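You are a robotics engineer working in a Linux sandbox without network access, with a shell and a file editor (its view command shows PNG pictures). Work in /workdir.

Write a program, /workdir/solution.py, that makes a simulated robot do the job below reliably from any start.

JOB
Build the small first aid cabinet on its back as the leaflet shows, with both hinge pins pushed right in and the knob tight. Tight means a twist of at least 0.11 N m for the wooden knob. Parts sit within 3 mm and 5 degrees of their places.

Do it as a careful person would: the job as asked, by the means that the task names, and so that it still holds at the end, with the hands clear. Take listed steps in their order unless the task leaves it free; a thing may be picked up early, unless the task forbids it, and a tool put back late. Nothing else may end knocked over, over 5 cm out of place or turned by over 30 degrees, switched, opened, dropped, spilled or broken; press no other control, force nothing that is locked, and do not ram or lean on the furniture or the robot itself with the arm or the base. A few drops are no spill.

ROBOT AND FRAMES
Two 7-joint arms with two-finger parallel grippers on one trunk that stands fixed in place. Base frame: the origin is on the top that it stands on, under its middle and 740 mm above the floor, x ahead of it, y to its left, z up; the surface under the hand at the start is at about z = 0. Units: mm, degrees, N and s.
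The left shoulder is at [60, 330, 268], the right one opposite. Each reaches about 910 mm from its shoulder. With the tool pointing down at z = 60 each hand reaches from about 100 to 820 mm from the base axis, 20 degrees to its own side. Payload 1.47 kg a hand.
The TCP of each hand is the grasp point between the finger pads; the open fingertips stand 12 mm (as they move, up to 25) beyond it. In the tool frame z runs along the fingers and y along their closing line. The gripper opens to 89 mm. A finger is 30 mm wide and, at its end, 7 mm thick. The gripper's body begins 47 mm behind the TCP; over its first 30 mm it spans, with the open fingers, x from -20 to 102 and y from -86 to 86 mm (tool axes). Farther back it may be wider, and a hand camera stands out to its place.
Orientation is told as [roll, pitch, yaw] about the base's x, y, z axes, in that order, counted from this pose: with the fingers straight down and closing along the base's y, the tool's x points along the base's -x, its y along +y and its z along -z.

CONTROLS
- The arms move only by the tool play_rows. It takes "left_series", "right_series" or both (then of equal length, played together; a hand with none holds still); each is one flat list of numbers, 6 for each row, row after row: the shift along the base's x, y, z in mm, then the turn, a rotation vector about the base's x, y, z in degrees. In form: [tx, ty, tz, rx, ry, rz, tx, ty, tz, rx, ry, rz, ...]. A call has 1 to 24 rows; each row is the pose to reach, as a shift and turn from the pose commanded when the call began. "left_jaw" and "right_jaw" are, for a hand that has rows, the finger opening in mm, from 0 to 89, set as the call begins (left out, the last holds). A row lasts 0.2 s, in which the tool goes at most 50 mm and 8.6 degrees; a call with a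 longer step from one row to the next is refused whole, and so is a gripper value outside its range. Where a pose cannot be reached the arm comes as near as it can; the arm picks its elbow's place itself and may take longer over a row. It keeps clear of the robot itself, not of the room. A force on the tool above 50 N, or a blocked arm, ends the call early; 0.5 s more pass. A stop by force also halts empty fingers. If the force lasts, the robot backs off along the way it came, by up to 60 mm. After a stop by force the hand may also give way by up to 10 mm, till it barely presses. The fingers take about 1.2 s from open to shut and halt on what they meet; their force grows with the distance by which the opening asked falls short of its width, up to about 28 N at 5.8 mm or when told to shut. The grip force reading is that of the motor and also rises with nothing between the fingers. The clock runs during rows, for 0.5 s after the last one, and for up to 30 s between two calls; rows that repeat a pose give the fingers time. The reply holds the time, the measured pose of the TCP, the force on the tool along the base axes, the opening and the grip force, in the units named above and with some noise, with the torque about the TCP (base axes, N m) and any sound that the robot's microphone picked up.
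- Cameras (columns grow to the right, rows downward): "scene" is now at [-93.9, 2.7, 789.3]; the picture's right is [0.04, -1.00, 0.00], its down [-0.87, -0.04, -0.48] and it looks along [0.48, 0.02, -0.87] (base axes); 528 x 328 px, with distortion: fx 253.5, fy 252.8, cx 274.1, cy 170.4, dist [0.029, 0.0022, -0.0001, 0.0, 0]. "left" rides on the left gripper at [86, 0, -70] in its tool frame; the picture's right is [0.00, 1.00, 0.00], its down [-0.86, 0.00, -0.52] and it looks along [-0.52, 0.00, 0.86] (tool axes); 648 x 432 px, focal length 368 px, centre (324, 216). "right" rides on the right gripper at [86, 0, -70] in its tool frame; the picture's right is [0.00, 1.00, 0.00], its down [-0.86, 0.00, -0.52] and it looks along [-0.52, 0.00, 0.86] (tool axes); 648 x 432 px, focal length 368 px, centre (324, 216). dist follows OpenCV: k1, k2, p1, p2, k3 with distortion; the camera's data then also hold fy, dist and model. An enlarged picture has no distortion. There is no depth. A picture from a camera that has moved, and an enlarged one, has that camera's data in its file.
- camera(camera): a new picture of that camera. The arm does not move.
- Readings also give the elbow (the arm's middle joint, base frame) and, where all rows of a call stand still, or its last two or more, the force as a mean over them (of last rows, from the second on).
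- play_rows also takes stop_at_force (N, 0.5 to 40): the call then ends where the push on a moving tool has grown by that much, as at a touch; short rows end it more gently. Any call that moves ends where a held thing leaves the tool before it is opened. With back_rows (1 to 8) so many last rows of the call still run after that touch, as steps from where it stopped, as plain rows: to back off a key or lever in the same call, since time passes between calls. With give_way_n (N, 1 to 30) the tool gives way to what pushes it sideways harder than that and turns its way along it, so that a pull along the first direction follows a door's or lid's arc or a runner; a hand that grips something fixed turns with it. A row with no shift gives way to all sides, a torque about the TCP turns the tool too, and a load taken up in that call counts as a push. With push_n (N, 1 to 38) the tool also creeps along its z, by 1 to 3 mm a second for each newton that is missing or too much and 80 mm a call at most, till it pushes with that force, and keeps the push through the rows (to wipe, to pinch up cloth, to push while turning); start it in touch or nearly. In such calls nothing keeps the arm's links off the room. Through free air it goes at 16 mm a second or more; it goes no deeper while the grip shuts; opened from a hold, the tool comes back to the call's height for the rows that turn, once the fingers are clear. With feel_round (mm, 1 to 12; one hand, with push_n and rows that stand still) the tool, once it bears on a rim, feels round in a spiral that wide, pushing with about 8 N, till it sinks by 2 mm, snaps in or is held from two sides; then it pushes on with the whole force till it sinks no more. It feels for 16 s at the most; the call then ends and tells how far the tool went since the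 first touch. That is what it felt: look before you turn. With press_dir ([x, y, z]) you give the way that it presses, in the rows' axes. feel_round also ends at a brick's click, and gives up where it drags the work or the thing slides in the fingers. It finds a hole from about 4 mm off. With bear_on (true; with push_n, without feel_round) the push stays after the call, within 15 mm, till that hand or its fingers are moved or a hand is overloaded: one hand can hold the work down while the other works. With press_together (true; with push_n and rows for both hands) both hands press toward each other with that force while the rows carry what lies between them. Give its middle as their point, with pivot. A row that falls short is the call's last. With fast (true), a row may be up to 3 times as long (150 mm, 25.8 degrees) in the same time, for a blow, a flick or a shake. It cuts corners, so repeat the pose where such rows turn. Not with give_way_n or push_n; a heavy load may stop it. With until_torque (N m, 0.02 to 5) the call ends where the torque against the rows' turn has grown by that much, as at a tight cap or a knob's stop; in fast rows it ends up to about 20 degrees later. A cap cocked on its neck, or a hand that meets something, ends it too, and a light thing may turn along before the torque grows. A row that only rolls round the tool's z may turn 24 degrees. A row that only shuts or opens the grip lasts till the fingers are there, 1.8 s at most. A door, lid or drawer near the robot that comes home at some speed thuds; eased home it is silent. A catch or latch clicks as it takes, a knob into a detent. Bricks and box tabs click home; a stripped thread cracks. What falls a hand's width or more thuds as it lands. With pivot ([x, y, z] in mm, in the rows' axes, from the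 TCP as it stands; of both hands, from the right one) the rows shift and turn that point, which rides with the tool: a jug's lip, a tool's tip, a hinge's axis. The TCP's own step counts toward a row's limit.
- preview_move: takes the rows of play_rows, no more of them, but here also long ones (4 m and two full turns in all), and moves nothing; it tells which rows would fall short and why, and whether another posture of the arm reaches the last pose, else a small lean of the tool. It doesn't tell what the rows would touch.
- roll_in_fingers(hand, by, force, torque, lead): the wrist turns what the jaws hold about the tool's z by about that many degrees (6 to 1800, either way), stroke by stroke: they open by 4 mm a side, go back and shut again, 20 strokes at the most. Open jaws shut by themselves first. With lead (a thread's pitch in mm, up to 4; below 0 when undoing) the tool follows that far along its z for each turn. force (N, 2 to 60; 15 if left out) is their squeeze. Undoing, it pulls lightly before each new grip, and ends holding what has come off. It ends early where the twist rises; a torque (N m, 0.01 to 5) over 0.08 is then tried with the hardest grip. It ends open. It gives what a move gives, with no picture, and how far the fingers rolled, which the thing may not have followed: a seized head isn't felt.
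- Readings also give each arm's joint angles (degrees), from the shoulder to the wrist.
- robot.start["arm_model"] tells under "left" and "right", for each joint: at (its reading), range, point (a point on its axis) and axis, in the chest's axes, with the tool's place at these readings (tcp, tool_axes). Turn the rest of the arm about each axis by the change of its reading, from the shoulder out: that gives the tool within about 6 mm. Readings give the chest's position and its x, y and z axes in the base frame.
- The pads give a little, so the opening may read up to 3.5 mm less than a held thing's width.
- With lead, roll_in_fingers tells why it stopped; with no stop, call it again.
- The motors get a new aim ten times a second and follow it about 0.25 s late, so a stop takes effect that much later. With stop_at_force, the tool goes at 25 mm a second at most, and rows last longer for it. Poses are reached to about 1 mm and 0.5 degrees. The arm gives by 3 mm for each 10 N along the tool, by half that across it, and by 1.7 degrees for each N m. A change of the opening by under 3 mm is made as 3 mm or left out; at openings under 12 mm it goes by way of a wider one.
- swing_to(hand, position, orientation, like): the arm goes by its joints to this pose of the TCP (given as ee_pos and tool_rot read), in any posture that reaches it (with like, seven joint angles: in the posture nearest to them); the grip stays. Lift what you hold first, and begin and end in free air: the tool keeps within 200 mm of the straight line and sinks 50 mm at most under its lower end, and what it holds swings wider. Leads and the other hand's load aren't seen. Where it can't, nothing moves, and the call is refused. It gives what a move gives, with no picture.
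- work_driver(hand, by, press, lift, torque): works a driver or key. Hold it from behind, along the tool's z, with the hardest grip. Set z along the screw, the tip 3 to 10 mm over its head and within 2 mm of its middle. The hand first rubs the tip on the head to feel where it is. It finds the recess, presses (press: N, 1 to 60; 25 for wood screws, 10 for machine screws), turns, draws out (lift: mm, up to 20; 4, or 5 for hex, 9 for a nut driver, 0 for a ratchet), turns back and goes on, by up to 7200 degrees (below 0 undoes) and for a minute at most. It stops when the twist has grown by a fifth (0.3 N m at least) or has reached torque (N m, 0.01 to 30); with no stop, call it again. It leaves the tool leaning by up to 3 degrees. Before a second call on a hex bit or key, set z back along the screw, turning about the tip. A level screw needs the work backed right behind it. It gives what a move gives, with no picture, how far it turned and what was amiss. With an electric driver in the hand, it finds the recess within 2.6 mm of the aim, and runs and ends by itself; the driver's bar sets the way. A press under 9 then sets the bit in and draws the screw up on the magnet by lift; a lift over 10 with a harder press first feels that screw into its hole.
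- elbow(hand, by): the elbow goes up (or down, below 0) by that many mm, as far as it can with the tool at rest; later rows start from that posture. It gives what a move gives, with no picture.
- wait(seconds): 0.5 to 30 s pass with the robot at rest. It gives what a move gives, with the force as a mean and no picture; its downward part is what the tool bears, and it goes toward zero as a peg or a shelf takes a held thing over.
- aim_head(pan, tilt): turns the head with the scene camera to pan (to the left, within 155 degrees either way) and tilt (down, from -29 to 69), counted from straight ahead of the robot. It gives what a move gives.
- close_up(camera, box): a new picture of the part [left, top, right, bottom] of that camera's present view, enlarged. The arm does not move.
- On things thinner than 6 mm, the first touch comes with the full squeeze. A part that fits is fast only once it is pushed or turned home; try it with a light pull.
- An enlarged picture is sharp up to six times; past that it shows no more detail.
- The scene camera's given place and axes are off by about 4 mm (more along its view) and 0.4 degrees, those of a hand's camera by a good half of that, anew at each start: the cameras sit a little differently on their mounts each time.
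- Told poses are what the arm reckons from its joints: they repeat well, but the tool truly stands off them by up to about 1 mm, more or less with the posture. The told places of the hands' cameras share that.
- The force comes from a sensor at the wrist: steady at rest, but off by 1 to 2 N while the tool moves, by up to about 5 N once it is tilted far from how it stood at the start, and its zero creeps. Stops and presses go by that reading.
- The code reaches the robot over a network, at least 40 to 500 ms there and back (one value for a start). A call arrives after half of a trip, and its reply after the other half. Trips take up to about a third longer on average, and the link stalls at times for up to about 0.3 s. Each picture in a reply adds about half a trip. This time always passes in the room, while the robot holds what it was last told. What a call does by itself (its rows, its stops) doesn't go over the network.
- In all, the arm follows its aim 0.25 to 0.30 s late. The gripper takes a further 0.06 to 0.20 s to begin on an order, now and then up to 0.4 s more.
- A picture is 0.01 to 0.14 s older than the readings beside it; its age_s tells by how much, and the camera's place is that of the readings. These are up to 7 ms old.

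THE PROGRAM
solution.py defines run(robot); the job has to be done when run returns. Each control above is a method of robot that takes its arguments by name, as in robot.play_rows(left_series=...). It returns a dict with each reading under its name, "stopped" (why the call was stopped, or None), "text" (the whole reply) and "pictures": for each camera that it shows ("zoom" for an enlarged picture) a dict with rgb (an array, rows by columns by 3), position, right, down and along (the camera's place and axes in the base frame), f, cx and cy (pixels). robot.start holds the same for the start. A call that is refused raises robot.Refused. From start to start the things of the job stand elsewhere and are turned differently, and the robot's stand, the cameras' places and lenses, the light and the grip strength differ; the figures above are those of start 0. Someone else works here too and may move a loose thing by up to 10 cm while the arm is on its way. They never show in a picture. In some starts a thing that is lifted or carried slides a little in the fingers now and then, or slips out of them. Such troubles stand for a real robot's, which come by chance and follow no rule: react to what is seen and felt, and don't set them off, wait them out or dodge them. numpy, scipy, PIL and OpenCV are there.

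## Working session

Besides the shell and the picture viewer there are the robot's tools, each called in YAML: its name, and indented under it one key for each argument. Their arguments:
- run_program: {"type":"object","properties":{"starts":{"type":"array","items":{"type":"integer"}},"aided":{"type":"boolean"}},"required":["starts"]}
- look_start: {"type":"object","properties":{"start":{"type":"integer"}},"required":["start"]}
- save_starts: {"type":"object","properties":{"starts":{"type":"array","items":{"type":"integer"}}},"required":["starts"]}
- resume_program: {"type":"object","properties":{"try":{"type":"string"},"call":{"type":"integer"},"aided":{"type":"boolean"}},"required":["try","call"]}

Start 0 reads:
t: 0.0
left_ee_pos: [390.0, 318.4, 279.7]
left_tool_rot: [0.0, -0.1, 0.0]
left_contact_force: [0.0, 0.0, 0.0]
left_ft_torque: [0.0, 0.0, 0.0]
left_grip_width: 88.8
left_finger_force: 0.1
left_joint angles: [60.6, -44.2, -43.5, 133.9, -29.0, 82.3, -149.4]
left_elbow: [5.0, 502.0, 504.7]
right_ee_pos: [386.6, -63.2, 304.5]
right_tool_rot: [0.0, 0.0, -0.1]
right_contact_force: [0.0, 0.0, 0.0]
right_ft_torque: [0.0, 0.0, 0.0]
right_grip_width: 88.8
right_finger_force: 0.0
right_joint angles: [37.5, -11.1, 1.6, 116.2, 0.3, 74.9, -141.0]
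right_elbow: [55.0, -332.0, 566.1]
chest position: [0.0, -0.0, 268.0]
chest axes: [[1.0, -0.0004, 0.0], [0.0004, 1.0, 0.0], [0.0, 0.0, 1.0]]
head pan, tilt: [2.3, 61.0]
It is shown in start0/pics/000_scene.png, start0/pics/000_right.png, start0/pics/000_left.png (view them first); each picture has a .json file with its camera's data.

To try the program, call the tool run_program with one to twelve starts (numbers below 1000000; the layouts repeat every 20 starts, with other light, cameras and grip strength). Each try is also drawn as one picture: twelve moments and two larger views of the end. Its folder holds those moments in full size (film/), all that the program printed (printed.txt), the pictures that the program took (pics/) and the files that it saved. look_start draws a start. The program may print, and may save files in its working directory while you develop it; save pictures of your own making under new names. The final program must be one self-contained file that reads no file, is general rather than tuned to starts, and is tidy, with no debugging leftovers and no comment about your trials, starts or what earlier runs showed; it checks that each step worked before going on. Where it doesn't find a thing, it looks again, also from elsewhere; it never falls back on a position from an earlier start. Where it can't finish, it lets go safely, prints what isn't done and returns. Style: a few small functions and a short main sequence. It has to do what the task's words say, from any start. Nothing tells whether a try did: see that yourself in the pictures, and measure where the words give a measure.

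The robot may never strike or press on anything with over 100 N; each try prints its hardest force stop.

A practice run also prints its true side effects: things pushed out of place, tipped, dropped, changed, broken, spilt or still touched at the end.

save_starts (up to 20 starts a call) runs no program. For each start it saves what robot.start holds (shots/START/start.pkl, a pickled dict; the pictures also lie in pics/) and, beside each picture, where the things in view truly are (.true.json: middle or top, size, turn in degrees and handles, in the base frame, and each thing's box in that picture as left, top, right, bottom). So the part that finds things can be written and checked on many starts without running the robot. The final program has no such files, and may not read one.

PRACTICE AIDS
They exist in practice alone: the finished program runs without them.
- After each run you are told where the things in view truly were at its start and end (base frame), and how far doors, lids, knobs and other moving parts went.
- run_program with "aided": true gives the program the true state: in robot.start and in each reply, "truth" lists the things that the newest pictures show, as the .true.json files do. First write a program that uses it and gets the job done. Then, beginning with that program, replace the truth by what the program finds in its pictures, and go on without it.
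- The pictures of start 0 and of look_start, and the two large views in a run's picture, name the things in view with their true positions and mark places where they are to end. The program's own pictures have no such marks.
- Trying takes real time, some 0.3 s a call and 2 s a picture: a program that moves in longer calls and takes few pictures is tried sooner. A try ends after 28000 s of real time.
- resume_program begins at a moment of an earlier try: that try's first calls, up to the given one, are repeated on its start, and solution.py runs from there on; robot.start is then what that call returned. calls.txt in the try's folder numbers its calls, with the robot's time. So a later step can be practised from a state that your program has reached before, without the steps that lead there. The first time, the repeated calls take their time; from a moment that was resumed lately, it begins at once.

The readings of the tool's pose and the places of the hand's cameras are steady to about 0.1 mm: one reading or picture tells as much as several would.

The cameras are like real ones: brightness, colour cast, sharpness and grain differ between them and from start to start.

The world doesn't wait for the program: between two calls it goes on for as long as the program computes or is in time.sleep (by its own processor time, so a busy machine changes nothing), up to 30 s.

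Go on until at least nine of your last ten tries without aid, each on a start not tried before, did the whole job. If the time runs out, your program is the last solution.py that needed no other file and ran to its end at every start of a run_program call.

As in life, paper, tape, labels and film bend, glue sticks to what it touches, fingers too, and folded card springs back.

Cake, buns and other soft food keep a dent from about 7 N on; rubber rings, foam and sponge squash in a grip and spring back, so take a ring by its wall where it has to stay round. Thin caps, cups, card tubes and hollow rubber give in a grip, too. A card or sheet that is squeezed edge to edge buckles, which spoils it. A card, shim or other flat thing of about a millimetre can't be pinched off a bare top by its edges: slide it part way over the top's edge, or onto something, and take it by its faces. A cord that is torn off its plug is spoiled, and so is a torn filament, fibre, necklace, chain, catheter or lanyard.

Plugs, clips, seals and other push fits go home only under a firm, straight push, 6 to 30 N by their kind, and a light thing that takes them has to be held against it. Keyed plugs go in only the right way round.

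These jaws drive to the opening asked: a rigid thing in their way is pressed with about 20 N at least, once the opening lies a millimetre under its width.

```bash
cd /workdir; ls -laR . | head -50; cat start0/pics/*.json; nproc; free -g; python3 -c "import cv2, scipy, numpy; print(cv2.__version__, scipy.__version__, numpy.__version__)"
```

```text
.:
total 16
drwxr-xr-x  4 agent agent 4096 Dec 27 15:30 .
drwxr-xr-x 22 root  root  4096 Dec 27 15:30 ..
drwxr-xr-x  2 agent agent 4096 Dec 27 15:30 pics
drwxr-xr-x  3 agent agent 4096 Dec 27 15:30 start0

./pics:
total 8
drwxr-xr-x 2 agent agent 4096 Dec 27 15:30 .
drwxr-xr-x 4 agent agent 4096 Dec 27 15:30 ..

./start0:
total 12
drwxr-xr-x 3 agent agent 4096 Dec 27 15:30 .
drwxr-xr-x 4 agent agent 4096 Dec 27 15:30 ..
drwxr-xr-x 2 agent agent 4096 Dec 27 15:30 pics

./start0/pics:
total 1000
drwxr-xr-x 2 agent agent   4096 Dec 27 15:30 .
drwxr-xr-x 3 agent agent   4096 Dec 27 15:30 ..
-rw-r--r-- 1 agent agent    193 Jan  1  1970 000_left.json
-rw-r--r-- 1 agent agent 387425 Jan  1  1970 000_left.png
-rw-r--r-- 1 agent agent    192 Jan  1  1970 000_right.json
-rw-r--r-- 1 agent agent 336801 Jan  1  1970 000_right.png
-rw-r--r-- 1 agent agent    267 Jan  1  1970 000_scene.json
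-rw-r--r-- 1 agent agent 271147 Jan  1  1970 000_scene.png
{"position": [304.9, 318.7, 349.9], "right": [0.0019, 1.0, 0.0001], "down": [0.8547, -0.0017, 0.5191], "along": [0.5191, -0.0009, -0.8547], "f": 367.9, "cx": 324.0, "cy": 216.0, "age_s": 0.045}{"position": [301.1, -64.0, 374.5], "right": [0.0028, 1.0, -0.0004], "down": [0.855, -0.0021, 0.5186], "along": [0.5186, -0.0018, -0.855], "f": 367.9, "cx": 324.0, "cy": 216.0, "age_s": 0.041}{"position": [-93.9, 2.7, 789.3], "right": [0.0403, -0.9992, 0.0], "down": [-0.8739, -0.0353, -0.4848], "along": [0.4844, 0.0195, -0.8746], "f": 253.5, "cx": 274.1, "cy": 170.4, "fy": 252.8, "dist": [0.029, 0.0022, -0.0001, 0.0, 0], "model": "radial", "age_s": 0.032}2
               total        used        free      shared  buff/cache   available
Mem:               3           0           3           0           0           3
Swap:              0           0           0
4.12.0 1.16.1 2.3.5
```

View /workdir/start0/pics/000_scene.png

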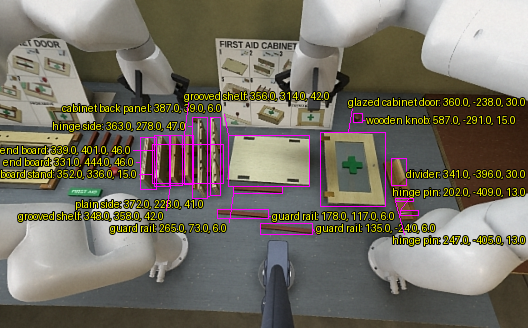

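View /workdir/start0/pics/000_right.png

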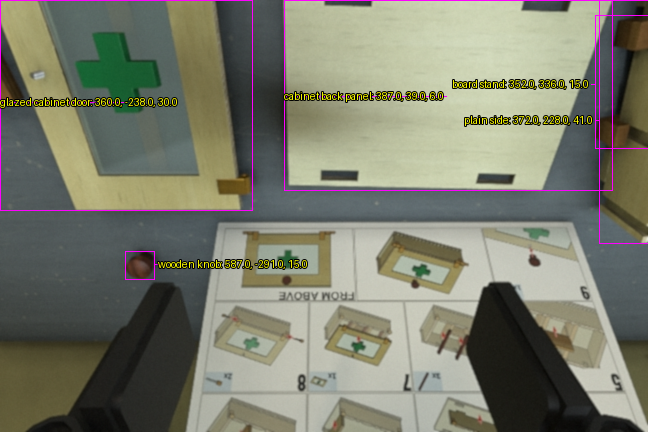

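View /workdir/start0/pics/000_left.png

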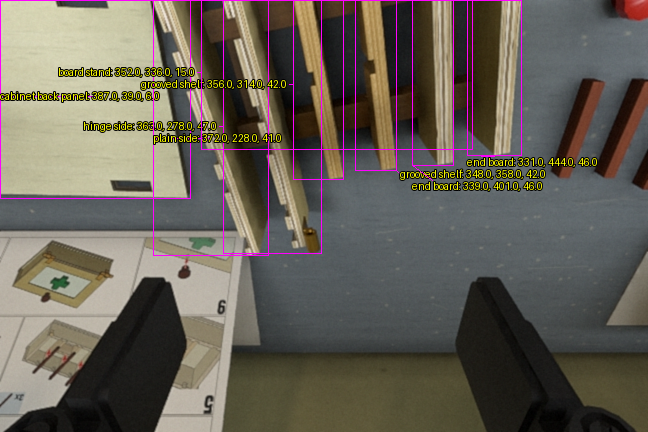

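save_starts:
  starts: [0,1,2,3,4,5,6,7,8,9,10,11,12,13,14,15,16,17,18,19]

```text
shots/0: start.pkl, pics/000_scene.true.json, pics/000_right.true.json, pics/000_left.true.json
shots/1: start.pkl, pics/000_scene.true.json, pics/000_right.true.json, pics/000_left.true.json
shots/2: start.pkl, pics/000_scene.true.json, pics/000_right.true.json, pics/000_left.true.json
shots/3: start.pkl, pics/000_scene.true.json, pics/000_right.true.json, pics/000_left.true.json
shots/4: start.pkl, pics/000_scene.true.json, pics/000_right.true.json, pics/000_left.true.json
shots/5: start.pkl, pics/000_scene.true.json, pics/000_right.true.json, pics/000_left.true.json
shots/6: start.pkl, pics/000_scene.true.json, pics/000_right.true.json, pics/000_left.true.json
shots/7: start.pkl, pics/000_scene.true.json, pics/000_right.true.json, pics/000_left.true.json
shots/8: start.pkl, pics/000_scene.true.json, pics/000_right.true.json, pics/000_left.true.json
shots/9: start.pkl, pics/000_scene.true.json, pics/000_right.true.json, pics/000_left.true.json
shots/10: start.pkl, pics/000_scene.true.json, pics/000_right.true.json, pics/000_left.true.json
shots/11: start.pkl, pics/000_scene.true.json, pics/000_right.true.json, pics/000_left.true.json
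shots/12: start.pkl, pics/000_scene.true.json, pics/000_right.true.json, pics/000_left.true.json
shots/13: start.pkl, pics/000_scene.true.json, pics/000_right.true.json, pics/000_left.true.json
shots/14: start.pkl, pics/000_scene.true.json, pics/000_right.true.json, pics/000_left.true.json
shots/15: start.pkl, pics/000_scene.true.json, pics/000_right.true.json, pics/000_left.true.json
shots/16: start.pkl, pics/000_scene.true.json, pics/000_right.true.json, pics/000_left.true.json
shots/17: start.pkl, pics/000_scene.true.json, pics/000_right.true.json, pics/000_left.true.json
shots/18: start.pkl, pics/000_scene.true.json, pics/000_right.true.json, pics/000_left.true.json
shots/19: start.pkl, pics/000_scene.true.json, pics/000_right.true.json, pics/000_left.true.json
```

look_start:
  start: 1

```text
t: 0.0
left_ee_pos: [365.5, 139.6, 313.5]
left_tool_rot: [-0.1, 0.0, -0.1]
left_contact_force: [0.0, 0.0, 0.0]
left_ft_torque: [0.0, 0.0, 0.0]
left_grip_width: 88.9
left_finger_force: 0.0
left_joint angles: [61.4, -25.8, -23.8, 125.4, -10.3, 78.7, -138.3]
left_elbow: [38.2, 414.0, 553.0]
right_ee_pos: [389.2, -249.3, 301.3]
right_tool_rot: [0.0, -0.1, 0.0]
right_contact_force: [0.0, 0.0, 0.0]
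right_ft_torque: [0.0, 0.0, 0.0]
right_grip_width: 88.9
right_finger_force: 0.0
right_joint angles: [74.3, -42.5, -43.8, 129.1, -28.0, 85.0, -138.4]
right_elbow: [49.1, -502.9, 510.1]
chest position: [0.1, 0.0, 267.9]
chest axes: [[1.0, -0.0004, 0.0], [0.0004, 1.0, 0.0], [0.0, 0.0, 1.0]]
head pan, tilt: [-3.1, 60.6]
pictures: runs/002_start1/pics/000_scene.png, runs/002_start1/pics/000_right.png, runs/002_start1/pics/000_left.png
```

```bash
cd /workdir; cat shots/0/pics/000_scene.true.json; echo; python3 -c "
import pickle
s=pickle.load(open('shots/0/start.pkl','rb'))
for k,v in s.items():
    if k!='pictures': print(k, v)
"
```

```text
{"time_s": 0.0, "things": [{"name": "cabinet back panel", "centre": [387.0, 39.0, 6.0], "size": [280.0, 190.0, 12.0], "yaw": -91.0, "tilt": 0, "foot_top_z": [0.0, 12.0], "box": [228, 135, 309, 186]}, {"name": "hinge side", "centre": [363.0, 278.0, 47.0], "size": [280.0, 26.0, 89.0], "yaw": -169.0, "tilt": 0, "foot_top_z": [2.0, 91.0], "box": [192, 117, 207, 198]}, {"name": "plain side", "centre": [372.0, 228.0, 41.0], "size": [280.0, 12.0, 77.0], "yaw": -169.0, "tilt": 0, "foot_top_z": [2.0, 79.0], "box": [210, 117, 220, 195]}, {"name": "end board", "centre": [331.0, 444.0, 46.0], "size": [12.0, 163.0, 66.0], "yaw": -79.0, "tilt": 0, "foot_top_z": [13.0, 79.0], "box": [140, 137, 156, 189]}, {"name": "grooved shelf", "centre": [348.0, 358.0, 42.0], "size": [12.0, 163.0, 58.0], "yaw": -79.0, "tilt": 0, "foot_top_z": [13.0, 71.0], "box": [170, 135, 182, 185]}, {"name": "end board", "centre": [339.0, 401.0, 46.0], "size": [12.0, 163.0, 66.0], "yaw": -79.0, "tilt": 0, "foot_top_z": [13.0, 79.0], "box": [154, 135, 169, 186]}, {"name": "grooved shelf", "centre": [356.0, 314.0, 42.0], "size": [12.0, 163.0, 58.0], "yaw": -79.0, "tilt": 0, "foot_top_z":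 [13.0, 71.0], "box": [184, 135, 193, 184]}, {"name": "divider", "centre": [341.0, -396.0, 30.0], "size": [79.0, 9.0, 50.0], "yaw": 6.0, "tilt": 0, "foot_top_z": [5.0, 55.0], "box": [391, 158, 406, 185]}, {"name": "guard rail", "centre": [178.0, 117.0, 6.0], "size": [12.0, 163.0, 12.0], "yaw": -2.0, "tilt": 0, "foot_top_z": [0.0, 12.0], "box": [217, 209, 268, 218]}, {"name": "guard rail", "centre": [135.0, -24.0, 6.0], "size": [12.0, 163.0, 12.0], "yaw": -3.0, "tilt": 0, "foot_top_z": [0.0, 12.0], "box": [260, 223, 312, 234]}, {"name": "guard rail", "centre": [265.0, 73.0, 6.0], "size": [12.0, 163.0, 12.0], "yaw": -1.0, "tilt": 0, "foot_top_z": [0.0, 12.0], "box": [233, 186, 282, 193]}, {"name": "glazed cabinet door", "centre": [360.0, -238.0, 30.0], "size": [280.0, 192.0, 24.0], "yaw": 180.0, "tilt": 0, "foot_top_z": [18.0, 42.0], "box": [320, 132, 385, 206]}, {"name": "hinge pin", "centre": [202.0, -409.0, 13.0], "size": [54.0, 12.0, 12.0], "yaw": -84.0, "tilt": 0, "foot_top_z": [7.0, 19.0], "box": [400, 210, 418, 215]}, {"name": "hinge pin", "centre": [247.0, -405.0, 13.0], "size": [54.0, 12.0, 12.0], "yaw": -84.0, "tilt": 0, "foot_top_z": [7.0, 19.0], "box": [395, 198, 413, 201]}, {"name": "wooden knob", "centre": [587.0, -291.0, 15.0], "size": [30.0, 30.0, 30.0], "yaw": -122.0, "tilt": 0, "foot_top_z": [0.0, 30.0], "box": [353, 113, 362, 122]}, {"name": "board stand", "centre": [352.0, 336.0, 15.0], "size": [256.0, 112.0, 30.0], "yaw": -79.0, "tilt": 0, "foot_top_z": [0.0, 30.0], "box": [152, 144, 223, 183]}]}
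stopped None
text t: 0.0
left_ee_pos: [390.0, 318.4, 279.7]
left_tool_rot: [0.0, -0.1, 0.0]
left_contact_force: [0.0, 0.0, 0.0]
left_ft_torque: [0.0, 0.0, 0.0]
left_grip_width: 88.8
left_finger_force: 0.1
left_joint angles: [60.6, -44.2, -43.5, 133.9, -29.0, 82.3, -149.4]
left_elbow: [5.0, 502.0, 504.7]
right_ee_pos: [386.6, -63.2, 304.5]
right_tool_rot: [0.0, 0.0, -0.1]
right_contact_force: [0.0, 0.0, 0.0]
right_ft_torque: [0.0, 0.0, 0.0]
right_grip_width: 88.8
right_finger_force: 0.0
right_joint angles: [37.5, -11.1, 1.6, 116.2, 0.3, 74.9, -141.0]
right_elbow: [55.0, -332.0, 566.1]
chest position: [0.0, -0.0, 268.0]
chest axes: [[1.0, -0.0004, 0.0], [0.0004, 1.0, 0.0], [0.0, 0.0, 1.0]]
head pan, tilt: [2.3, 61.0]
t 0.0
left_ee_pos [390.0, 318.4, 279.7]
left_tool_rot [0.0, -0.1, 0.0]
left_contact_force [0.0, 0.0, 0.0]
left_ft_torque [0.0, 0.0, 0.0]
left_grip_width 88.8
left_finger_force 0.1
left_joint angles [60.6, -44.2, -43.5, 133.9, -29.0, 82.3, -149.4]
left_elbow [5.0, 502.0, 504.7]
right_ee_pos [386.6, -63.2, 304.5]
right_tool_rot [0.0, 0.0, -0.1]
right_contact_force [0.0, 0.0, 0.0]
right_ft_torque [0.0, 0.0, 0.0]
right_grip_width 88.8
right_finger_force 0.0
right_joint angles [37.5, -11.1, 1.6, 116.2, 0.3, 74.9, -141.0]
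right_elbow [55.0, -332.0, 566.1]
chest position [0.0, -0.0, 268.0]
chest axes [[1.0, -0.0004, 0.0], [0.0004, 1.0, 0.0], [0.0, 0.0, 1.0]]
head pan, tilt [2.3, 61.0]
arm_model {'left': {'at': [60.63, -44.17, -43.54, 133.86, -29.01, 82.31, -149.45], 'range': [[-175.0, 175.0], [-116.0, 118.0], [-175.0, 175.0], [-3.0, 181.0], [-175.0, 175.0], [-95.0, 178.0], [-175.0, 175.0]], 'point': [[60.0, 330.0, 0.0], [60.0, 330.0, 0.0], [-40.2, 507.9, 210.2], [4.8, 501.9, 236.7], [323.9, 357.1, 258.5], [323.9, 357.1, 258.5], [389.5, 318.5, 161.5]], 'axis': [[0.0, 0.0, -1.0], [0.8714, 0.4905, 0.0], [0.3418, -0.6072, -0.7172], [0.3893, 0.7861, -0.48], [-0.8536, 0.5038, 0.1327], [0.5083, 0.8612, 0.0007], [-0.0014, 0.0, 1.0]], 'slides': [False, False, False, False, False, False, False], 'tcp': [389.7, 318.5, 11.7], 'tool_axes': [[-1.0, 0.0, -0.0014], [0.0, 1.0, 0.0], [0.0014, 0.0, -1.0]]}, 'right': {'at': [37.49, -11.13, 1.61, 116.19, 0.3, 74.94, -140.98], 'range': [[-175.0, 175.0], [-116.0, 118.0], [-175.0, 175.0], [-3.0, 181.0], [-175.0, 175.0], [-95.0, 178.0], [-175.0, 175.0]], 'point': [[60.0, -330.0, 0.0], [60.0, -330.0, 0.0], [15.1, -364.4, 287.5], [55.1, -331.9, 297.7], [327.5, -110.8, 283.4], [327.5, -110.8, 283.4], [386.6, -63.0, 186.4]], 'axis': [[0.0, 0.0, 1.0], [-0.6086, 0.7935, 0.0], [-0.1531, -0.1174, 0.9812], [-0.6303, 0.7764, -0.0054], [0.7506, 0.6075, -0.26], [-0.6292, 0.7772, -0.0004], [0.0001, -0.0004, -1.0]], 'slides': [False, False, False, False, False, False, False], 'tcp': [386.6, -63.1, 36.6], 'tool_axes': [[-1.0, 0.0005, -0.0001], [0.0005, 1.0, -0.0004], [0.0001, -0.0004, -1.0]]}}
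```

View /workdir/runs/002_start1/pics/000_scene.png

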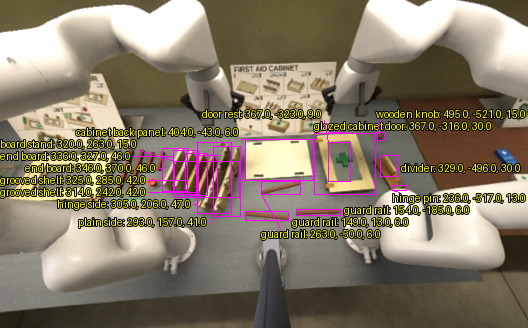

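```bash
cd /workdir; cat > tab.py <<'E'
import json,collections
allt=collections.defaultdict(list)
for s in range(20):
    seen={}
    for c in ['scene','left','right']:
        for t in json.load(open(f'shots/{s}/pics/000_{c}.true.json'))['things']:
            seen[(t['name'],tuple(t['centre']))]=t
    for t in seen.values():
        allt[t['name']].append((s,t))
for n,l in allt.items():
    print(n, set(tuple(t['size']) for s,t in l), set(tuple(t['foot_top_z']) for s,t in l), set(k for s,t in l for k in t))
    print('   '+'; '.join(f"{s}:{t['centre'][0]:.0f},{t['centre'][1]:.0f},{t['yaw']:.0f}" for s,t in l))
E
python3 tab.py
python3 -c "
import pickle,numpy as np,cv2
from PIL import Image
ims=[pickle.load(open(f'shots/{s}/start.pkl','rb'))['pictures']['scene']['rgb'] for s in range(20)]
for k in range(2):
    a=ims[k*10:k*10+10]
    a=[i[20:290] for i in a]+[0*a[0][20:290]]*2
    Image.fromarray(np.vstack([np.hstack(a[r*3:r*3+3]) for r in range(4)])).save(f'pics/mont{k}.png')
"
```

```text
cabinet back panel {(280.0, 190.0, 12.0)} {(0.0, 12.0)} {'box', 'tilt', 'centre', 'foot_top_z', 'name', 'size', 'yaw'}
   0:387,39,-91; 1:404,-43,-89; 2:400,5,-96; 3:373,38,-94; 4:381,-75,-92; 5:384,-8,-90; 6:399,51,-81; 7:394,38,-86; 8:372,39,-90; 9:367,45,-88; 10:385,20,-90; 11:386,-49,-95; 12:387,22,-86; 13:405,-68,-97; 14:367,15,-89; 15:381,24,-92; 16:392,34,-96; 17:385,-55,-93; 18:379,19,-94; 19:316,-19,-90
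hinge side {(280.0, 26.0, 89.0)} {(2.0, 91.0)} {'tilt', 'centre', 'foot_top_z', 'name', 'size', 'yaw'}
   0:363,278,-169; 1:305,206,166; 2:321,252,-176; 3:284,301,169; 4:295,208,163; 5:356,246,179; 6:398,303,-180; 7:363,300,-166; 8:354,293,-166; 9:339,307,168; 10:365,252,180; 11:337,201,-167; 12:336,304,170; 13:303,207,164; 14:379,295,173; 15:299,302,-166; 16:334,290,-174; 17:273,192,170; 18:380,281,163; 19:258,239,-172
plain side {(280.0, 12.0, 77.0)} {(2.0, 79.0)} {'box', 'tilt', 'centre', 'foot_top_z', 'name', 'size', 'yaw'}
   0:372,228,-169; 1:293,157,166; 2:324,201,-176; 3:275,251,169; 4:280,160,163; 5:355,195,179; 6:398,252,-180; 7:375,251,-166; 8:366,244,-166; 9:328,257,168; 10:365,201,180; 11:348,152,-167; 12:327,254,170; 13:289,158,164; 14:373,245,173; 15:311,253,-166; 16:339,240,-174; 17:264,142,170; 18:364,233,163; 19:265,188,-172
end board {(12.0, 163.0, 66.0)} {(13.0, 79.0)} {'tilt', 'centre', 'foot_top_z', 'name', 'size', 'yaw'}
   0:331,444,-79; 0:339,401,-79; 1:346,370,-104; 1:336,327,-104; 2:310,421,-86; 2:313,377,-86; 3:315,468,-101; 3:307,424,-101; 4:345,370,-107; 4:332,328,-107; 5:360,415,-91; 5:359,371,-91; 6:397,472,-90; 6:397,428,-90; 7:322,464,-76; 7:333,422,-76; 8:313,457,-76; 8:323,414,-76; 9:373,472,-102; 9:364,429,-102; 10:366,421,-90; 10:365,377,-90; 11:300,367,-77; 11:310,324,-77; 12:366,471,-100; 12:358,427,-100; 13:351,369,-106; 13:339,327,-106; 14:398,463,-97; 14:393,420,-97; 15:259,467,-76; 15:270,424,-76; 16:317,459,-84; 16:321,415,-84; 17:302,358,-100; 17:295,315,-100; 18:430,442,-107; 18:417,400,-107; 19:234,406,-82; 19:240,363,-82
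grooved shelf {(12.0, 163.0, 58.0)} {(13.0, 71.0)} {'tilt', 'centre', 'foot_top_z', 'name', 'size', 'yaw'}
   0:348,358,-79; 0:356,314,-79; 1:325,285,-104; 1:314,242,-104; 2:316,333,-86; 2:318,289,-86; 3:299,381,-101; 3:291,338,-101; 4:319,286,-107; 4:306,244,-107; 5:358,327,-91; 5:357,283,-91; 6:397,384,-90; 6:397,340,-90; 7:343,379,-76; 7:354,336,-76; 8:334,372,-76; 8:345,329,-76; 9:355,386,-102; 9:346,343,-102; 10:365,333,-90; 10:365,289,-90; 11:319,281,-77; 11:329,238,-77; 12:350,384,-100; 12:343,341,-100; 13:326,285,-106; 13:314,242,-106; 14:388,376,-97; 14:383,332,-97; 15:280,381,-76; 15:290,339,-76; 16:326,371,-84; 16:330,327,-84; 17:287,272,-100; 17:280,228,-100; 18:404,359,-107; 18:391,317,-107; 19:246,319,-82; 19:253,275,-82
divider {(79.0, 9.0, 50.0)} {(5.0, 55.0)} {'box', 'tilt', 'centre', 'foot_top_z', 'name', 'size', 'yaw'}
   0:341,-396,6; 1:329,-496,13; 2:286,-448,21; 3:361,-428,5; 4:303,-513,-3; 5:360,-489,-13; 6:355,-398,13; 7:350,-406,3; 8:374,-434,0; 9:367,-418,-13; 10:355,-451,-28; 11:241,-483,12; 12:344,-404,14; 13:347,-571,-35; 14:313,-399,4; 15:318,-431,-7; 16:323,-438,0; 17:261,-555,-35; 18:321,-445,-21; 19:320,-449,-5
guard rail {(12.0, 163.0, 12.0)} {(0.0, 12.0)} {'tilt', 'centre', 'foot_top_z', 'name', 'size', 'yaw'}
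   0:178,117,-2; 0:135,-24,-3; 0:265,73,-1; 1:149,13,-9; 1:154,-185,-1; 1:263,-50,12; 2:160,69,13; 2:177,-116,-21; 2:233,75,-3; 3:144,46,16; 3:200,-75,0; 3:239,-36,3; 4:145,-48,-9; 4:188,-230,-2; 4:224,-59,-1; 5:150,-1,7; 5:200,-125,0; 5:244,-39,7; 6:177,169,11; 6:186,-141,-4; 6:222,-31,1; 7:189,130,5; 7:158,-83,17; 7:231,46,5; 8:131,41,18; 8:192,-95,6; 8:211,90,-7; 9:141,31,10; 9:193,-109,2; 9:239,28,4; 10:191,158,-6; 10:156,-40,22; 10:224,-36,-4; 11:191,9,19; 11:162,-207,-18; 11:250,-52,1; 12:165,119,-30; 12:197,-58,0; 12:239,48,-4; 13:130,-51,-18; 13:196,-194,-2; 13:223,0,-13; 14:179,126,13; 14:158,-70,16; 14:230,29,-4; 15:178,103,17; 15:150,-81,-9; 15:242,36,9; 16:132,8,-15; 16:193,-103,5; 16:240,72,4; 17:141,-16,-15; 17:174,-205,-9; 17:218,-15,7; 18:162,142,19; 18:170,-32,21; 18:245,36,0; 19:99,63,5; 19:126,-178,3; 19:170,-52,9
glazed cabinet door {(280.0, 192.0, 24.0)} {(18.0, 42.0)} {'box', 'tilt', 'centre', 'foot_top_z', 'name', 'size', 'yaw'}
   0:360,-238,180; 1:367,-316,-178; 2:371,-275,179; 3:367,-247,-176; 4:367,-344,-179; 5:362,-273,-180; 6:374,-243,-178; 7:360,-238,180; 8:365,-249,177; 9:360,-238,180; 10:360,-238,180; 11:366,-327,178; 12:360,-238,180; 13:374,-338,179; 14:360,-238,180; 15:360,-238,180; 16:373,-250,180; 17:366,-323,-179; 18:360,-238,180; 19:313,-276,179
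hinge pin {(54.0, 12.0, 12.0)} {(7.0, 19.0)} {'tilt', 'centre', 'foot_top_z', 'name', 'size', 'yaw'}
   0:202,-409,-84; 0:247,-405,-84; 1:236,-517,-77; 5:223,-457,-103; 5:267,-468,-103; 6:218,-429,-77; 6:262,-419,-77; 7:211,-413,-87; 7:255,-411,-87; 8:234,-434,-90; 8:279,-434,-90; 10:231,-386,-118; 12:209,-438,-76; 12:252,-427,-76; 14:218,-406,-86; 15:224,-419,-97; 16:228,-438,-90; 18:190,-396,-111; 18:232,-412,-111; 19:225,-440,-95
wooden knob {(30.0, 30.0, 30.0)} {(0.0, 30.0)} {'box', 'tilt', 'centre', 'foot_top_z', 'name', 'size', 'yaw'}
   0:587,-291,-122; 1:495,-521,-89; 2:385,-442,-107; 3:505,-426,-114; 4:593,-488,-67; 5:503,-420,-102; 6:486,-386,-99; 7:575,-392,-127; 8:547,-395,-52; 9:496,-375,-109; 10:577,-288,-128; 11:365,-497,-84; 12:443,-435,-120; 13:547,-500,-105; 14:539,-319,-88; 15:538,-359,-100; 16:432,-385,-77; 17:514,-501,-74; 18:503,-407,-52; 19:497,-360,-109
board stand {(256.0, 112.0, 30.0)} {(0.0, 30.0)} {'box', 'tilt', 'centre', 'foot_top_z', 'name', 'size', 'yaw'}
   0:352,336,-79; 1:320,263,-104; 2:317,311,-86; 3:295,360,-101; 4:312,265,-107; 5:357,305,-91; 7:349,358,-76; 9:351,365,-102; 10:365,311,-90; 11:324,259,-77; 12:346,362,-100; 13:320,263,-106; 14:385,354,-97; 15:285,360,-76; 16:328,349,-84; 17:283,250,-100
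door rest {(244.0, 130.0, 18.0)} {(0.0, 18.0)} {'box', 'tilt', 'centre', 'foot_top_z', 'name', 'size', 'yaw'}
   1:367,-323,2; 2:371,-282,-1; 3:368,-254,4; 4:367,-350,1; 11:366,-334,-2; 13:374,-344,-1; 14:360,-245,0; 15:360,-245,0; 17:366,-329,1; 19:312,-283,-1
leaflet {(420.0, 193.0, 265.0)} {(0.0, 265.0)} {'box', 'tilt', 'centre', 'foot_top_z', 'name', 'size', 'yaw'}
   2:632,-15,-90; 4:629,-80,-90; 6:629,20,-90; 9:633,37,-90; 10:622,19,-90; 11:629,-80,-90; 13:629,-80,-90; 16:629,20,-90; 17:624,-84,-89; 18:619,-20,-90; 19:579,-30,-90
pin block {(56.0, 210.0, 16.0)} {(0.0, 16.0)} {'tilt', 'centre', 'foot_top_z', 'name', 'size', 'yaw'}
   3:306,-433,-85
red knob {(32.0, 32.0, 31.0)} {(0.0, 31.0)} {'tilt', 'centre', 'foot_top_z', 'name', 'size', 'yaw'}
   8:305,565,-90
short glazing bead {(11.0, 92.0, 17.0)} {(0.0, 17.0)} {'tilt', 'centre', 'foot_top_z', 'name', 'size', 'yaw'}
   9:415,560,-90
```

View /workdir/pics/mont0.png

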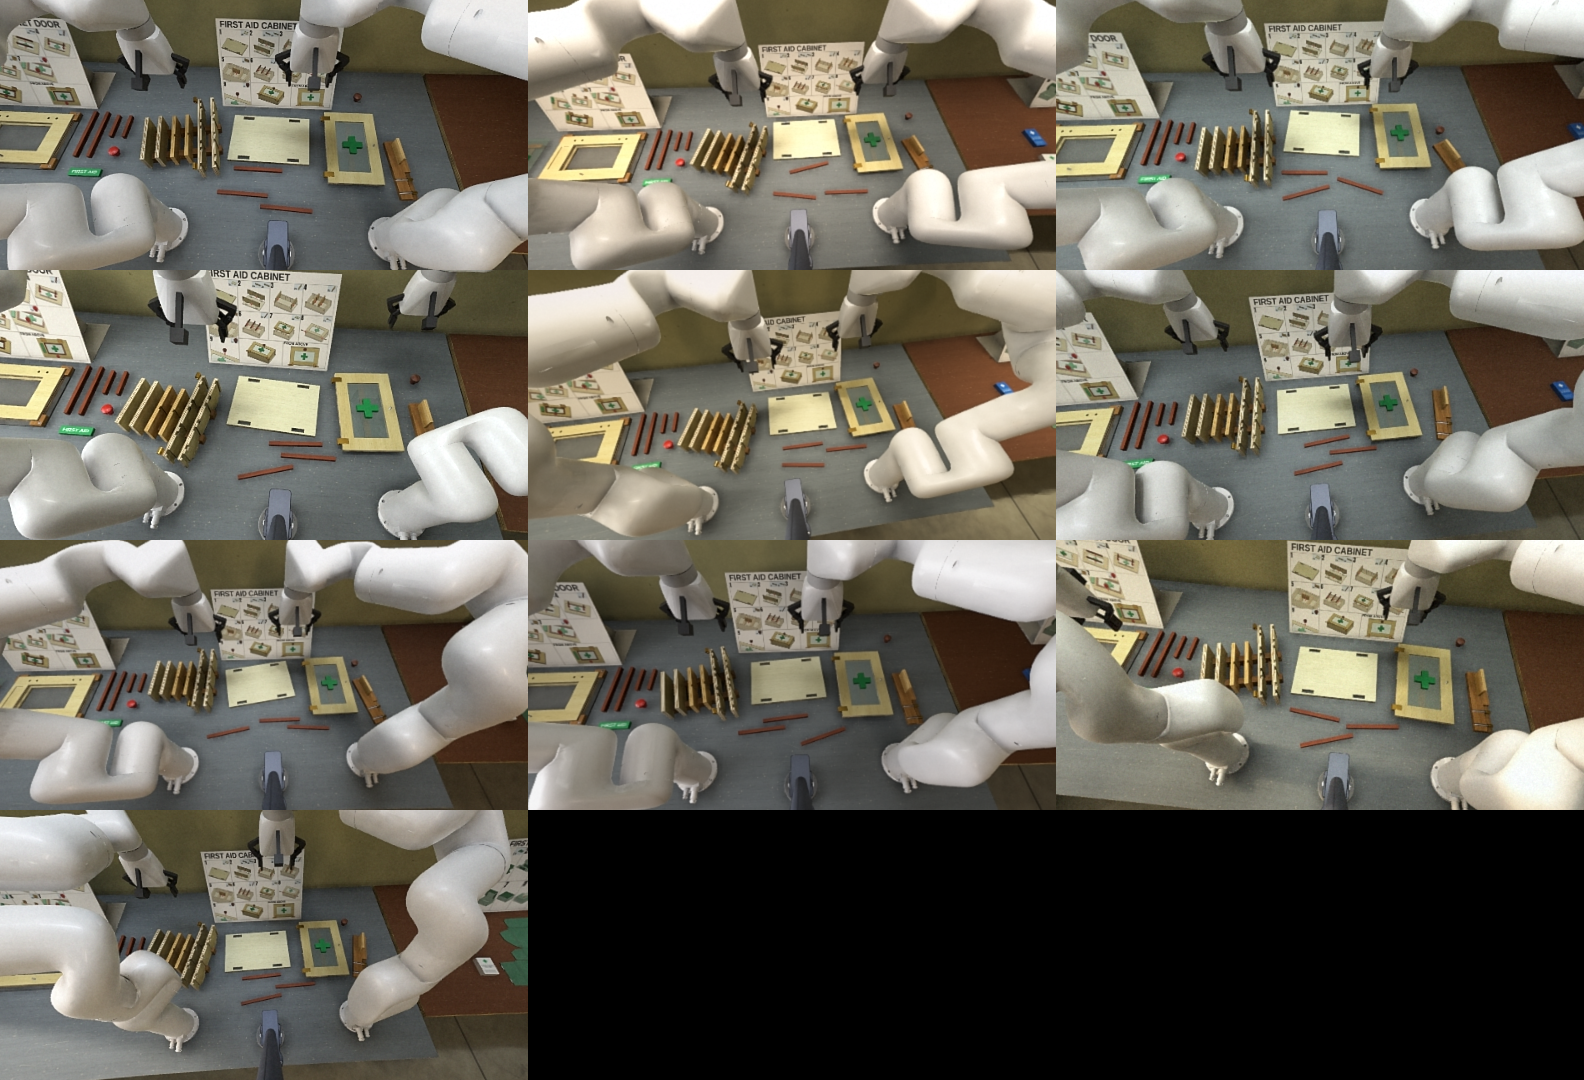

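```bash
cd /workdir; cat > solution.py <<'E'
import numpy as np
from scipy.spatial.transform import Rotation as Rot
def run(robot):
    s=robot.start
    print([m for m in dir(robot) if not m.startswith('_')])
    r=robot.play_rows(left_series=sum([[0,30*i,0,0,0,0] for i in range(1,7)],[]), right_series=sum([[0,-30*i,0,0,0,0] for i in range(1,7)],[]))
    print(r['text']); print(r.keys(), r['pictures'].keys())
    r=robot.aim_head(pan=0,tilt=42)
    print(r['text']); print(r['pictures'].keys())
    r=robot.close_up(camera='scene',box=[200,90,350,230])
    print(r['text']); print({k:v for k,v in r['pictures']['zoom'].items() if k!='rgb'}, r['pictures']['zoom']['rgb'].shape)
    # tilt right hand to look at leaflet
    r=robot.play_rows(right_series=sum([[-80*i/10,250*i/10,30*i/10,0,-30*i/10,0] for i in range(1,11)],[]))
    print(r['text']); print(r['pictures'].keys())
    r=robot.camera(camera='right')
    for b in [[100,0,324,150],[324,0,548,150],[100,130,324,280],[324,130,548,280],[100,260,324,410],[324,260,548,410]]:
        r=robot.close_up(camera='right',box=b)
    print(r['text'])
E
```

```text
(no output)
```

run_program:
  starts: [0]
  aided: true

```text
start 0: the program ran to its end; ended at 7 s after 11 calls; force stops 0; side effects: none; picture: runs/003_start0/film.png
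truly, at the start (base frame, mm): cabinet back panel middle [387.0, 39.0, 6.0], turned -91.0 degrees; hinge side middle [363.0, 278.0, 47.0], turned -169.0 degrees; plain side middle [372.0, 228.0, 41.0], turned -169.0 degrees; end board middle [331.0, 444.0, 46.0], turned -79.0 degrees; grooved shelf middle [348.0, 358.0, 42.0], turned -79.0 degrees; end board middle [339.0, 401.0, 46.0], turned -79.0 degrees; grooved shelf middle [356.0, 314.0, 42.0], turned -79.0 degrees; divider middle [341.0, -396.0, 30.0], turned 6.0 degrees; guard rail middle [178.0, 117.0, 6.0], turned -2.0 degrees; guard rail middle [135.0, -24.0, 6.0], turned -3.0 degrees; guard rail middle [265.0, 73.0, 6.0], turned -1.0 degrees; glazed cabinet door middle [360.0, -238.0, 30.0], turned 180.0 degrees; hinge pin middle [202.0, -409.0, 13.0], turned -84.0 degrees; hinge pin middle [247.0, -405.0, 13.0], turned -84.0 degrees; wooden knob middle [587.0, -291.0, 15.0], turned -122.0 degrees; board stand middle [352.0, 336.0, 15.0], turned -79.0 degrees
truly, at the end (base frame, mm): cabinet back panel middle [387.0, 39.0, 6.0], turned -91.0 degrees; hinge side middle [363.0, 278.0, 47.0], turned -169.0 degrees; plain side middle [372.0, 228.0, 41.0], turned -169.0 degrees; end board middle [331.0, 444.0, 46.0], turned -79.0 degrees; grooved shelf middle [348.0, 358.0, 42.0], turned -79.0 degrees; end board middle [339.0, 401.0, 46.0], turned -79.0 degrees; grooved shelf middle [356.0, 314.0, 42.0], turned -79.0 degrees; divider middle [341.0, -396.0, 30.0], turned 6.0 degrees; guard rail middle [178.0, 117.0, 6.0], turned -2.0 degrees; guard rail middle [135.0, -24.0, 6.0], turned -3.0 degrees; guard rail middle [265.0, 73.0, 6.0], turned -1.0 degrees; glazed cabinet door middle [360.0, -238.0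, 30.0], turned 180.0 degrees; hinge pin middle [202.0, -409.0, 13.0], turned -84.0 degrees; hinge pin middle [247.0, -405.0, 13.0], turned -84.0 degrees; wooden knob middle [587.0, -291.0, 15.0], turned -122.0 degrees; short glazing bead middle [415.0, 560.0, 9.0], turned -90.0 degrees
.0]
chest axes: [[1.0, 0.0, 0.0], [0.0, 1.0, 0.0], [0.0, 0.0, 1.0]]
head pan, tilt: [2.3, 61.0]
dict_keys(['stopped', 'text', 't', 'left_ee_pos', 'left_tool_rot', 'left_contact_force', 'left_ft_torque', 'left_grip_width', 'left_finger_force', 'left_joint angles', 'left_elbow', 'right_ee_pos', 'right_tool_rot', 'right_contact_force', 'right_ft_torque', 'right_grip_width', 'right_finger_force', 'right_joint angles', 'right_elbow', "left joints allow a turn about the tool's z of", "right joints allow a turn about the tool's z of", 'chest position', 'chest axes', 'head pan, tilt', 'truth', 'pictures']) dict_keys([])
t: 3.3
left_ee_pos: [389.4, 498.3, 279.4]
left_tool_rot: [0.0, -0.1, 0.0]
left_contact_force: [-0.2, -0.1, 0.1]
left_ft_torque: [0.03, -0.02, -0.01]
left_grip_width: 88.8
left_finger_force: 0.0
left_joint angles: [55.2, -54.1, -56.8, 125.7, -42.7, 90.9, -167.6]
left_elbow: [-29.9, 536.1, 462.9]
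right_ee_pos: [387.0, -243.3, 304.8]
right_tool_rot: [0.0, 0.0, -0.1]
right_contact_force: [0.0, 0.2, -0.1]
right_ft_torque: [-0.03, -0.01, 0.0]
right_grip_width: 88.8
right_finger_force: 0.0
right_joint angles: [29.3, -28.2, -11.5, 130.3, -5.5, 77.5, -159.6]
right_elbow: [-16.0, -384.9, 551.0]
chest position: [0.0, -0.0, 268.0]
chest axes: [[1.0, 0.0, 0.0], [0.0, 1.0, 0.0], [0.0, 0.0, 1.0]]
head pan, tilt: [0.1, 42.0]
dict_keys([])
2.35 times; it has an f, cx and cy of its own
{'position': array([-7.540e+01,  1.000e-01,  8.145e+02]), 'right': array([ 0.0013, -1.    ,  0.    ]), 'down': array([-0.6691, -0.0008, -0.7432]), 'along': array([ 0.7432,  0.0009, -0.6691]), 'f': 594.5, 'cx': 261.9, 'cy': 188.4, 'age_s': 0.025} (328, 528, 3)
t: 6.1
left_ee_pos: [389.4, 498.3, 279.4]
left_tool_rot: [0.0, -0.1, 0.0]
left_contact_force: [0.0, 0.0, 0.2]
left_ft_torque: [0.02, 0.0, -0.01]
left_grip_width: 88.8
left_finger_force: 0.0
left_joint angles: [55.2, -54.1, -56.8, 125.7, -42.8, 90.9, -167.6]
left_elbow: [-29.9, 536.1, 462.9]
right_ee_pos: [306.3, 7.0, 334.7]
right_tool_rot: [-0.3, -29.9, -0.2]
right_contact_force: [-0.2, -0.6, -0.5]
right_ft_torque: [0.07, -0.08, 0.04]
right_grip_width: 88.8
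right_finger_force: 0.1
right_joint angles: [33.9, -26.4, 27.4, 129.4, -16.3, 60.4, -112.9]
right_elbow: [-26.9, -359.1, 551.0]
right joints allow a turn about the tool's z of: [310.0, -70.0]
chest position: [0.0, -0.0, 268.0]
chest axes: [[1.0, 0.0, 0.0], [0.0, 1.0, 0.0], [0.0, 0.0, 1.0]]
head pan, tilt: [0.1, 42.0]
dict_keys([])
2.88 times; it has an f, cx and cy of its own
```

```bash
cd /workdir; ls -R runs/003_start0; cat runs/003_start0/calls.txt
```

```text
runs/003_start0:
calls.txt
film
film.png
pics
printed.txt
solution.py

runs/003_start0/film:
00_0s.png
01_0s.png
02_0s.png
03_6s.png
04_6s.png
05_6s.png
06_6s.png
07_6s.png
08_6s.png
09_7s.png
10_7s.png
11_7s.png

runs/003_start0/pics:
000_left.json
000_left.png
000_right.json
000_right.png
000_scene.json
000_scene.png
003_zoom.json
003_zoom.png
006_right.json
006_right.png
007_zoom.json
007_zoom.png
008_zoom.json
008_zoom.png
009_zoom.json
009_zoom.png
010_zoom.json
010_zoom.png
011_zoom.json
011_zoom.png
012_zoom.json
012_zoom.png
1 2.0 s play_rows
2 3.3 s aim_head
3 3.4 s close_up
4 6.1 s play_rows
5 6.2 s camera
6 6.3 s close_up
7 6.4 s close_up
8 6.5 s close_up
9 6.7 s close_up
10 6.8 s close_up
11 6.9 s close_up
```

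View /workdir/runs/003_start0/pics/006_right.png

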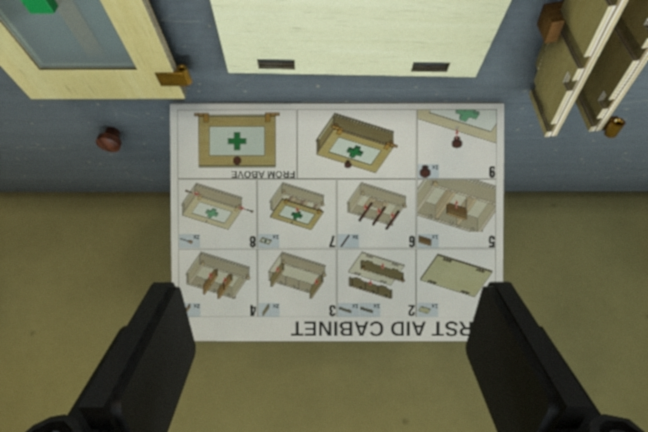

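View /workdir/runs/003_start0/pics/003_zoom.png

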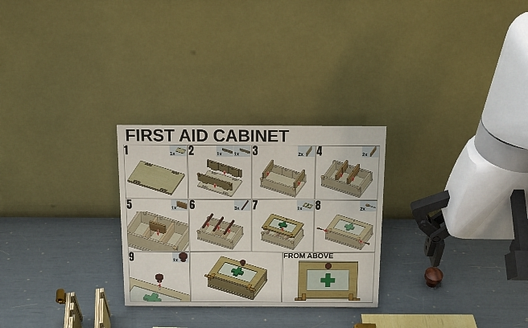

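View /workdir/runs/003_start0/film.png

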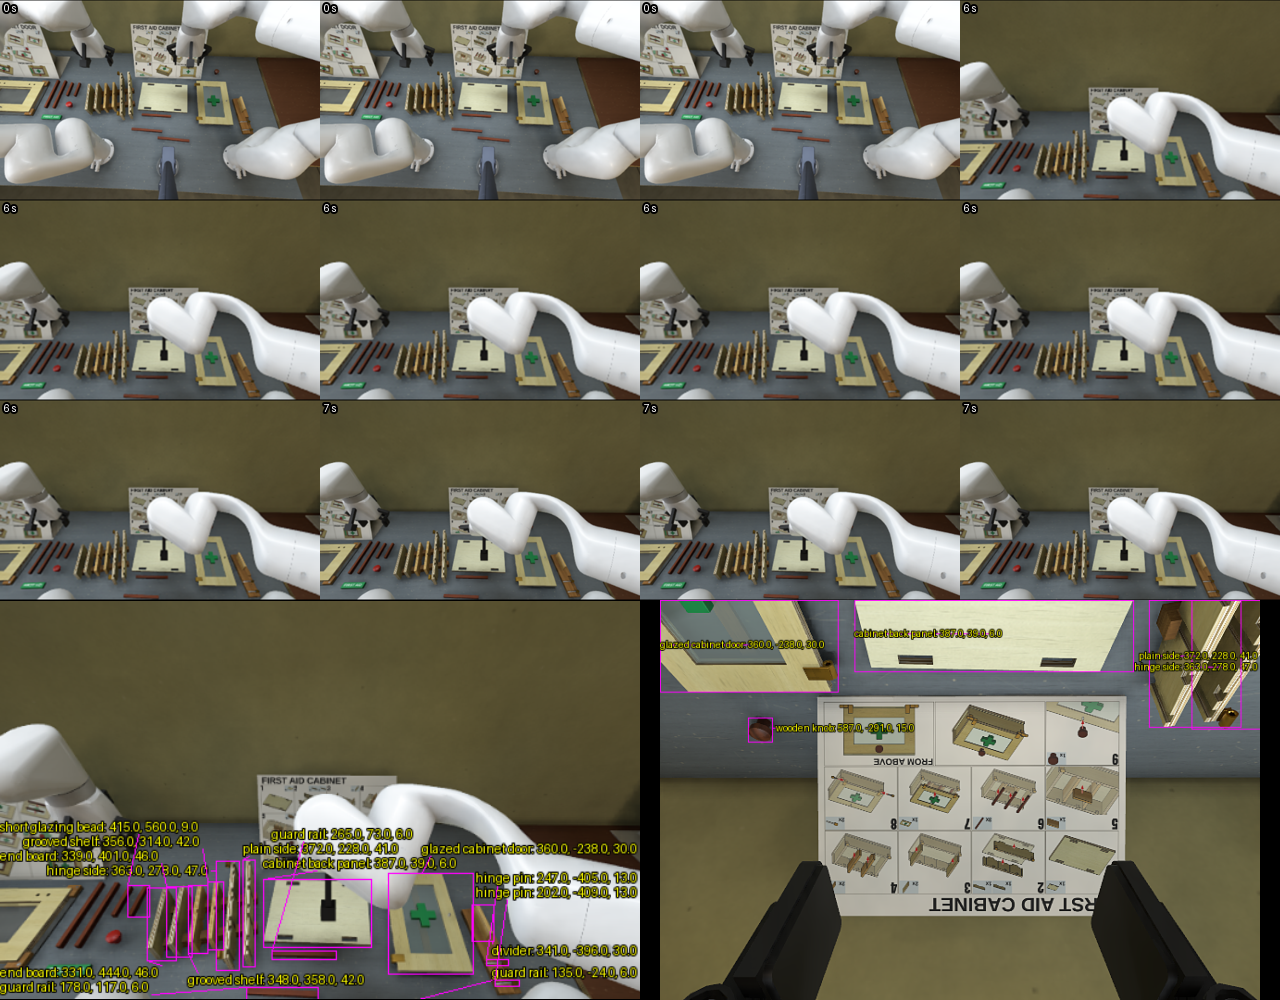

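```bash
cd /workdir; cat > solution.py <<'E'
import numpy as np
from PIL import Image
def run(robot):
    r=robot.play_rows(left_series=sum([[0,30*i,0,0,0,0] for i in range(1,11)],[]),right_series=sum([[-30*i/10,63*i/10,0*i/10,0,-30*i/10,0] for i in range(1,11)],[]))
    r=robot.camera(camera='right')
    import cv2
    xs=[(150,250),(240,345),(330,435),(420,525)]
    out=[]
    for y0,y1 in [(175,260),(105,190),(25,115)]:
        row=[]
        for x0,x1 in xs[::-1]:
            cx=(x0+x1)/2; cy=(y0+y1)/2
            z=robot.close_up(camera='right',box=[int(cx-66),int(cy-44),int(cx+66),int(cy+44)])['pictures']['zoom']['rgb']
            row.append(z[::-1,::-1])
        out.append(row)
    for i,row in enumerate(out):
        Image.fromarray(np.vstack([np.hstack(row[:2]),np.hstack(row[2:])])).save(f'leaf{i}.png')
E
```

```text
(no output)
```

run_program:
  starts: [0]
  aided: true

```text
start 0: the program ran to its end; ended at 4 s after 14 calls; force stops 0; side effects: none; picture: runs/004_start0/film.png
truly, at the start (base frame, mm): cabinet back panel middle [387.0, 39.0, 6.0], turned -91.0 degrees; hinge side middle [363.0, 278.0, 47.0], turned -169.0 degrees; plain side middle [372.0, 228.0, 41.0], turned -169.0 degrees; end board middle [331.0, 444.0, 46.0], turned -79.0 degrees; grooved shelf middle [348.0, 358.0, 42.0], turned -79.0 degrees; end board middle [339.0, 401.0, 46.0], turned -79.0 degrees; grooved shelf middle [356.0, 314.0, 42.0], turned -79.0 degrees; divider middle [341.0, -396.0, 30.0], turned 6.0 degrees; guard rail middle [178.0, 117.0, 6.0], turned -2.0 degrees; guard rail middle [135.0, -24.0, 6.0], turned -3.0 degrees; guard rail middle [265.0, 73.0, 6.0], turned -1.0 degrees; glazed cabinet door middle [360.0, -238.0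, 30.0], turned 180.0 degrees; hinge pin middle [202.0, -409.0, 13.0], turned -84.0 degrees; hinge pin middle [247.0, -405.0, 13.0], turned -84.0 degrees; wooden knob middle [587.0, -291.0, 15.0], turned -122.0 degrees; board stand middle [352.0, 336.0, 15.0], turned -79.0 degrees
truly, at the end (base frame, mm): cabinet back panel middle [387.0, 39.0, 6.0], turned -91.0 degrees; hinge side middle [363.0, 278.0, 47.0], turned -169.0 degrees; plain side middle [372.0, 228.0, 41.0], turned -169.0 degrees; end board middle [331.0, 444.0, 46.0], turned -79.0 degrees; grooved shelf middle [348.0, 358.0, 42.0], turned -79.0 degrees; end board middle [339.0, 401.0, 46.0], turned -79.0 degrees; grooved shelf middle [356.0, 314.0, 42.0], turned -79.0 degrees; divider middle [341.0, -396.0, 30.0], turned 6.0 degrees; guard rail middle [178.0, 117.0, 6.0], turned -2.0 degrees; guard rail middle [135.0, -24.0, 6.0], turned -3.0 degrees; guard rail middle [265.0, 73.0, 6.0], turned -1.0 degrees; glazed cabinet door middle [360.0, -238.0, 30.0], turned 180.0 degrees; hinge pin middle [202.0, -409.0, 13.0], turned -84.0 degrees; hinge pin middle [247.0, -405.0, 13.0], turned -84.0 degrees; wooden knob middle [587.0, -291.0, 15.0], turned -122.0 degrees; short glazing bead middle [415.0, 605.0, 9.0], turned -90.0 degrees
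```

```bash
cd /workdir; ls runs/004_start0 . ; find . -name "leaf*"
```

```text
.:
pics
runs
shots
solution.py
start0
tab.py

runs/004_start0:
calls.txt
film
film.png
leaf0.png
leaf1.png
leaf2.png
pics
printed.txt
solution.py
./runs/004_start0/leaf2.png
./runs/004_start0/leaf1.png
./runs/004_start0/leaf0.png
```

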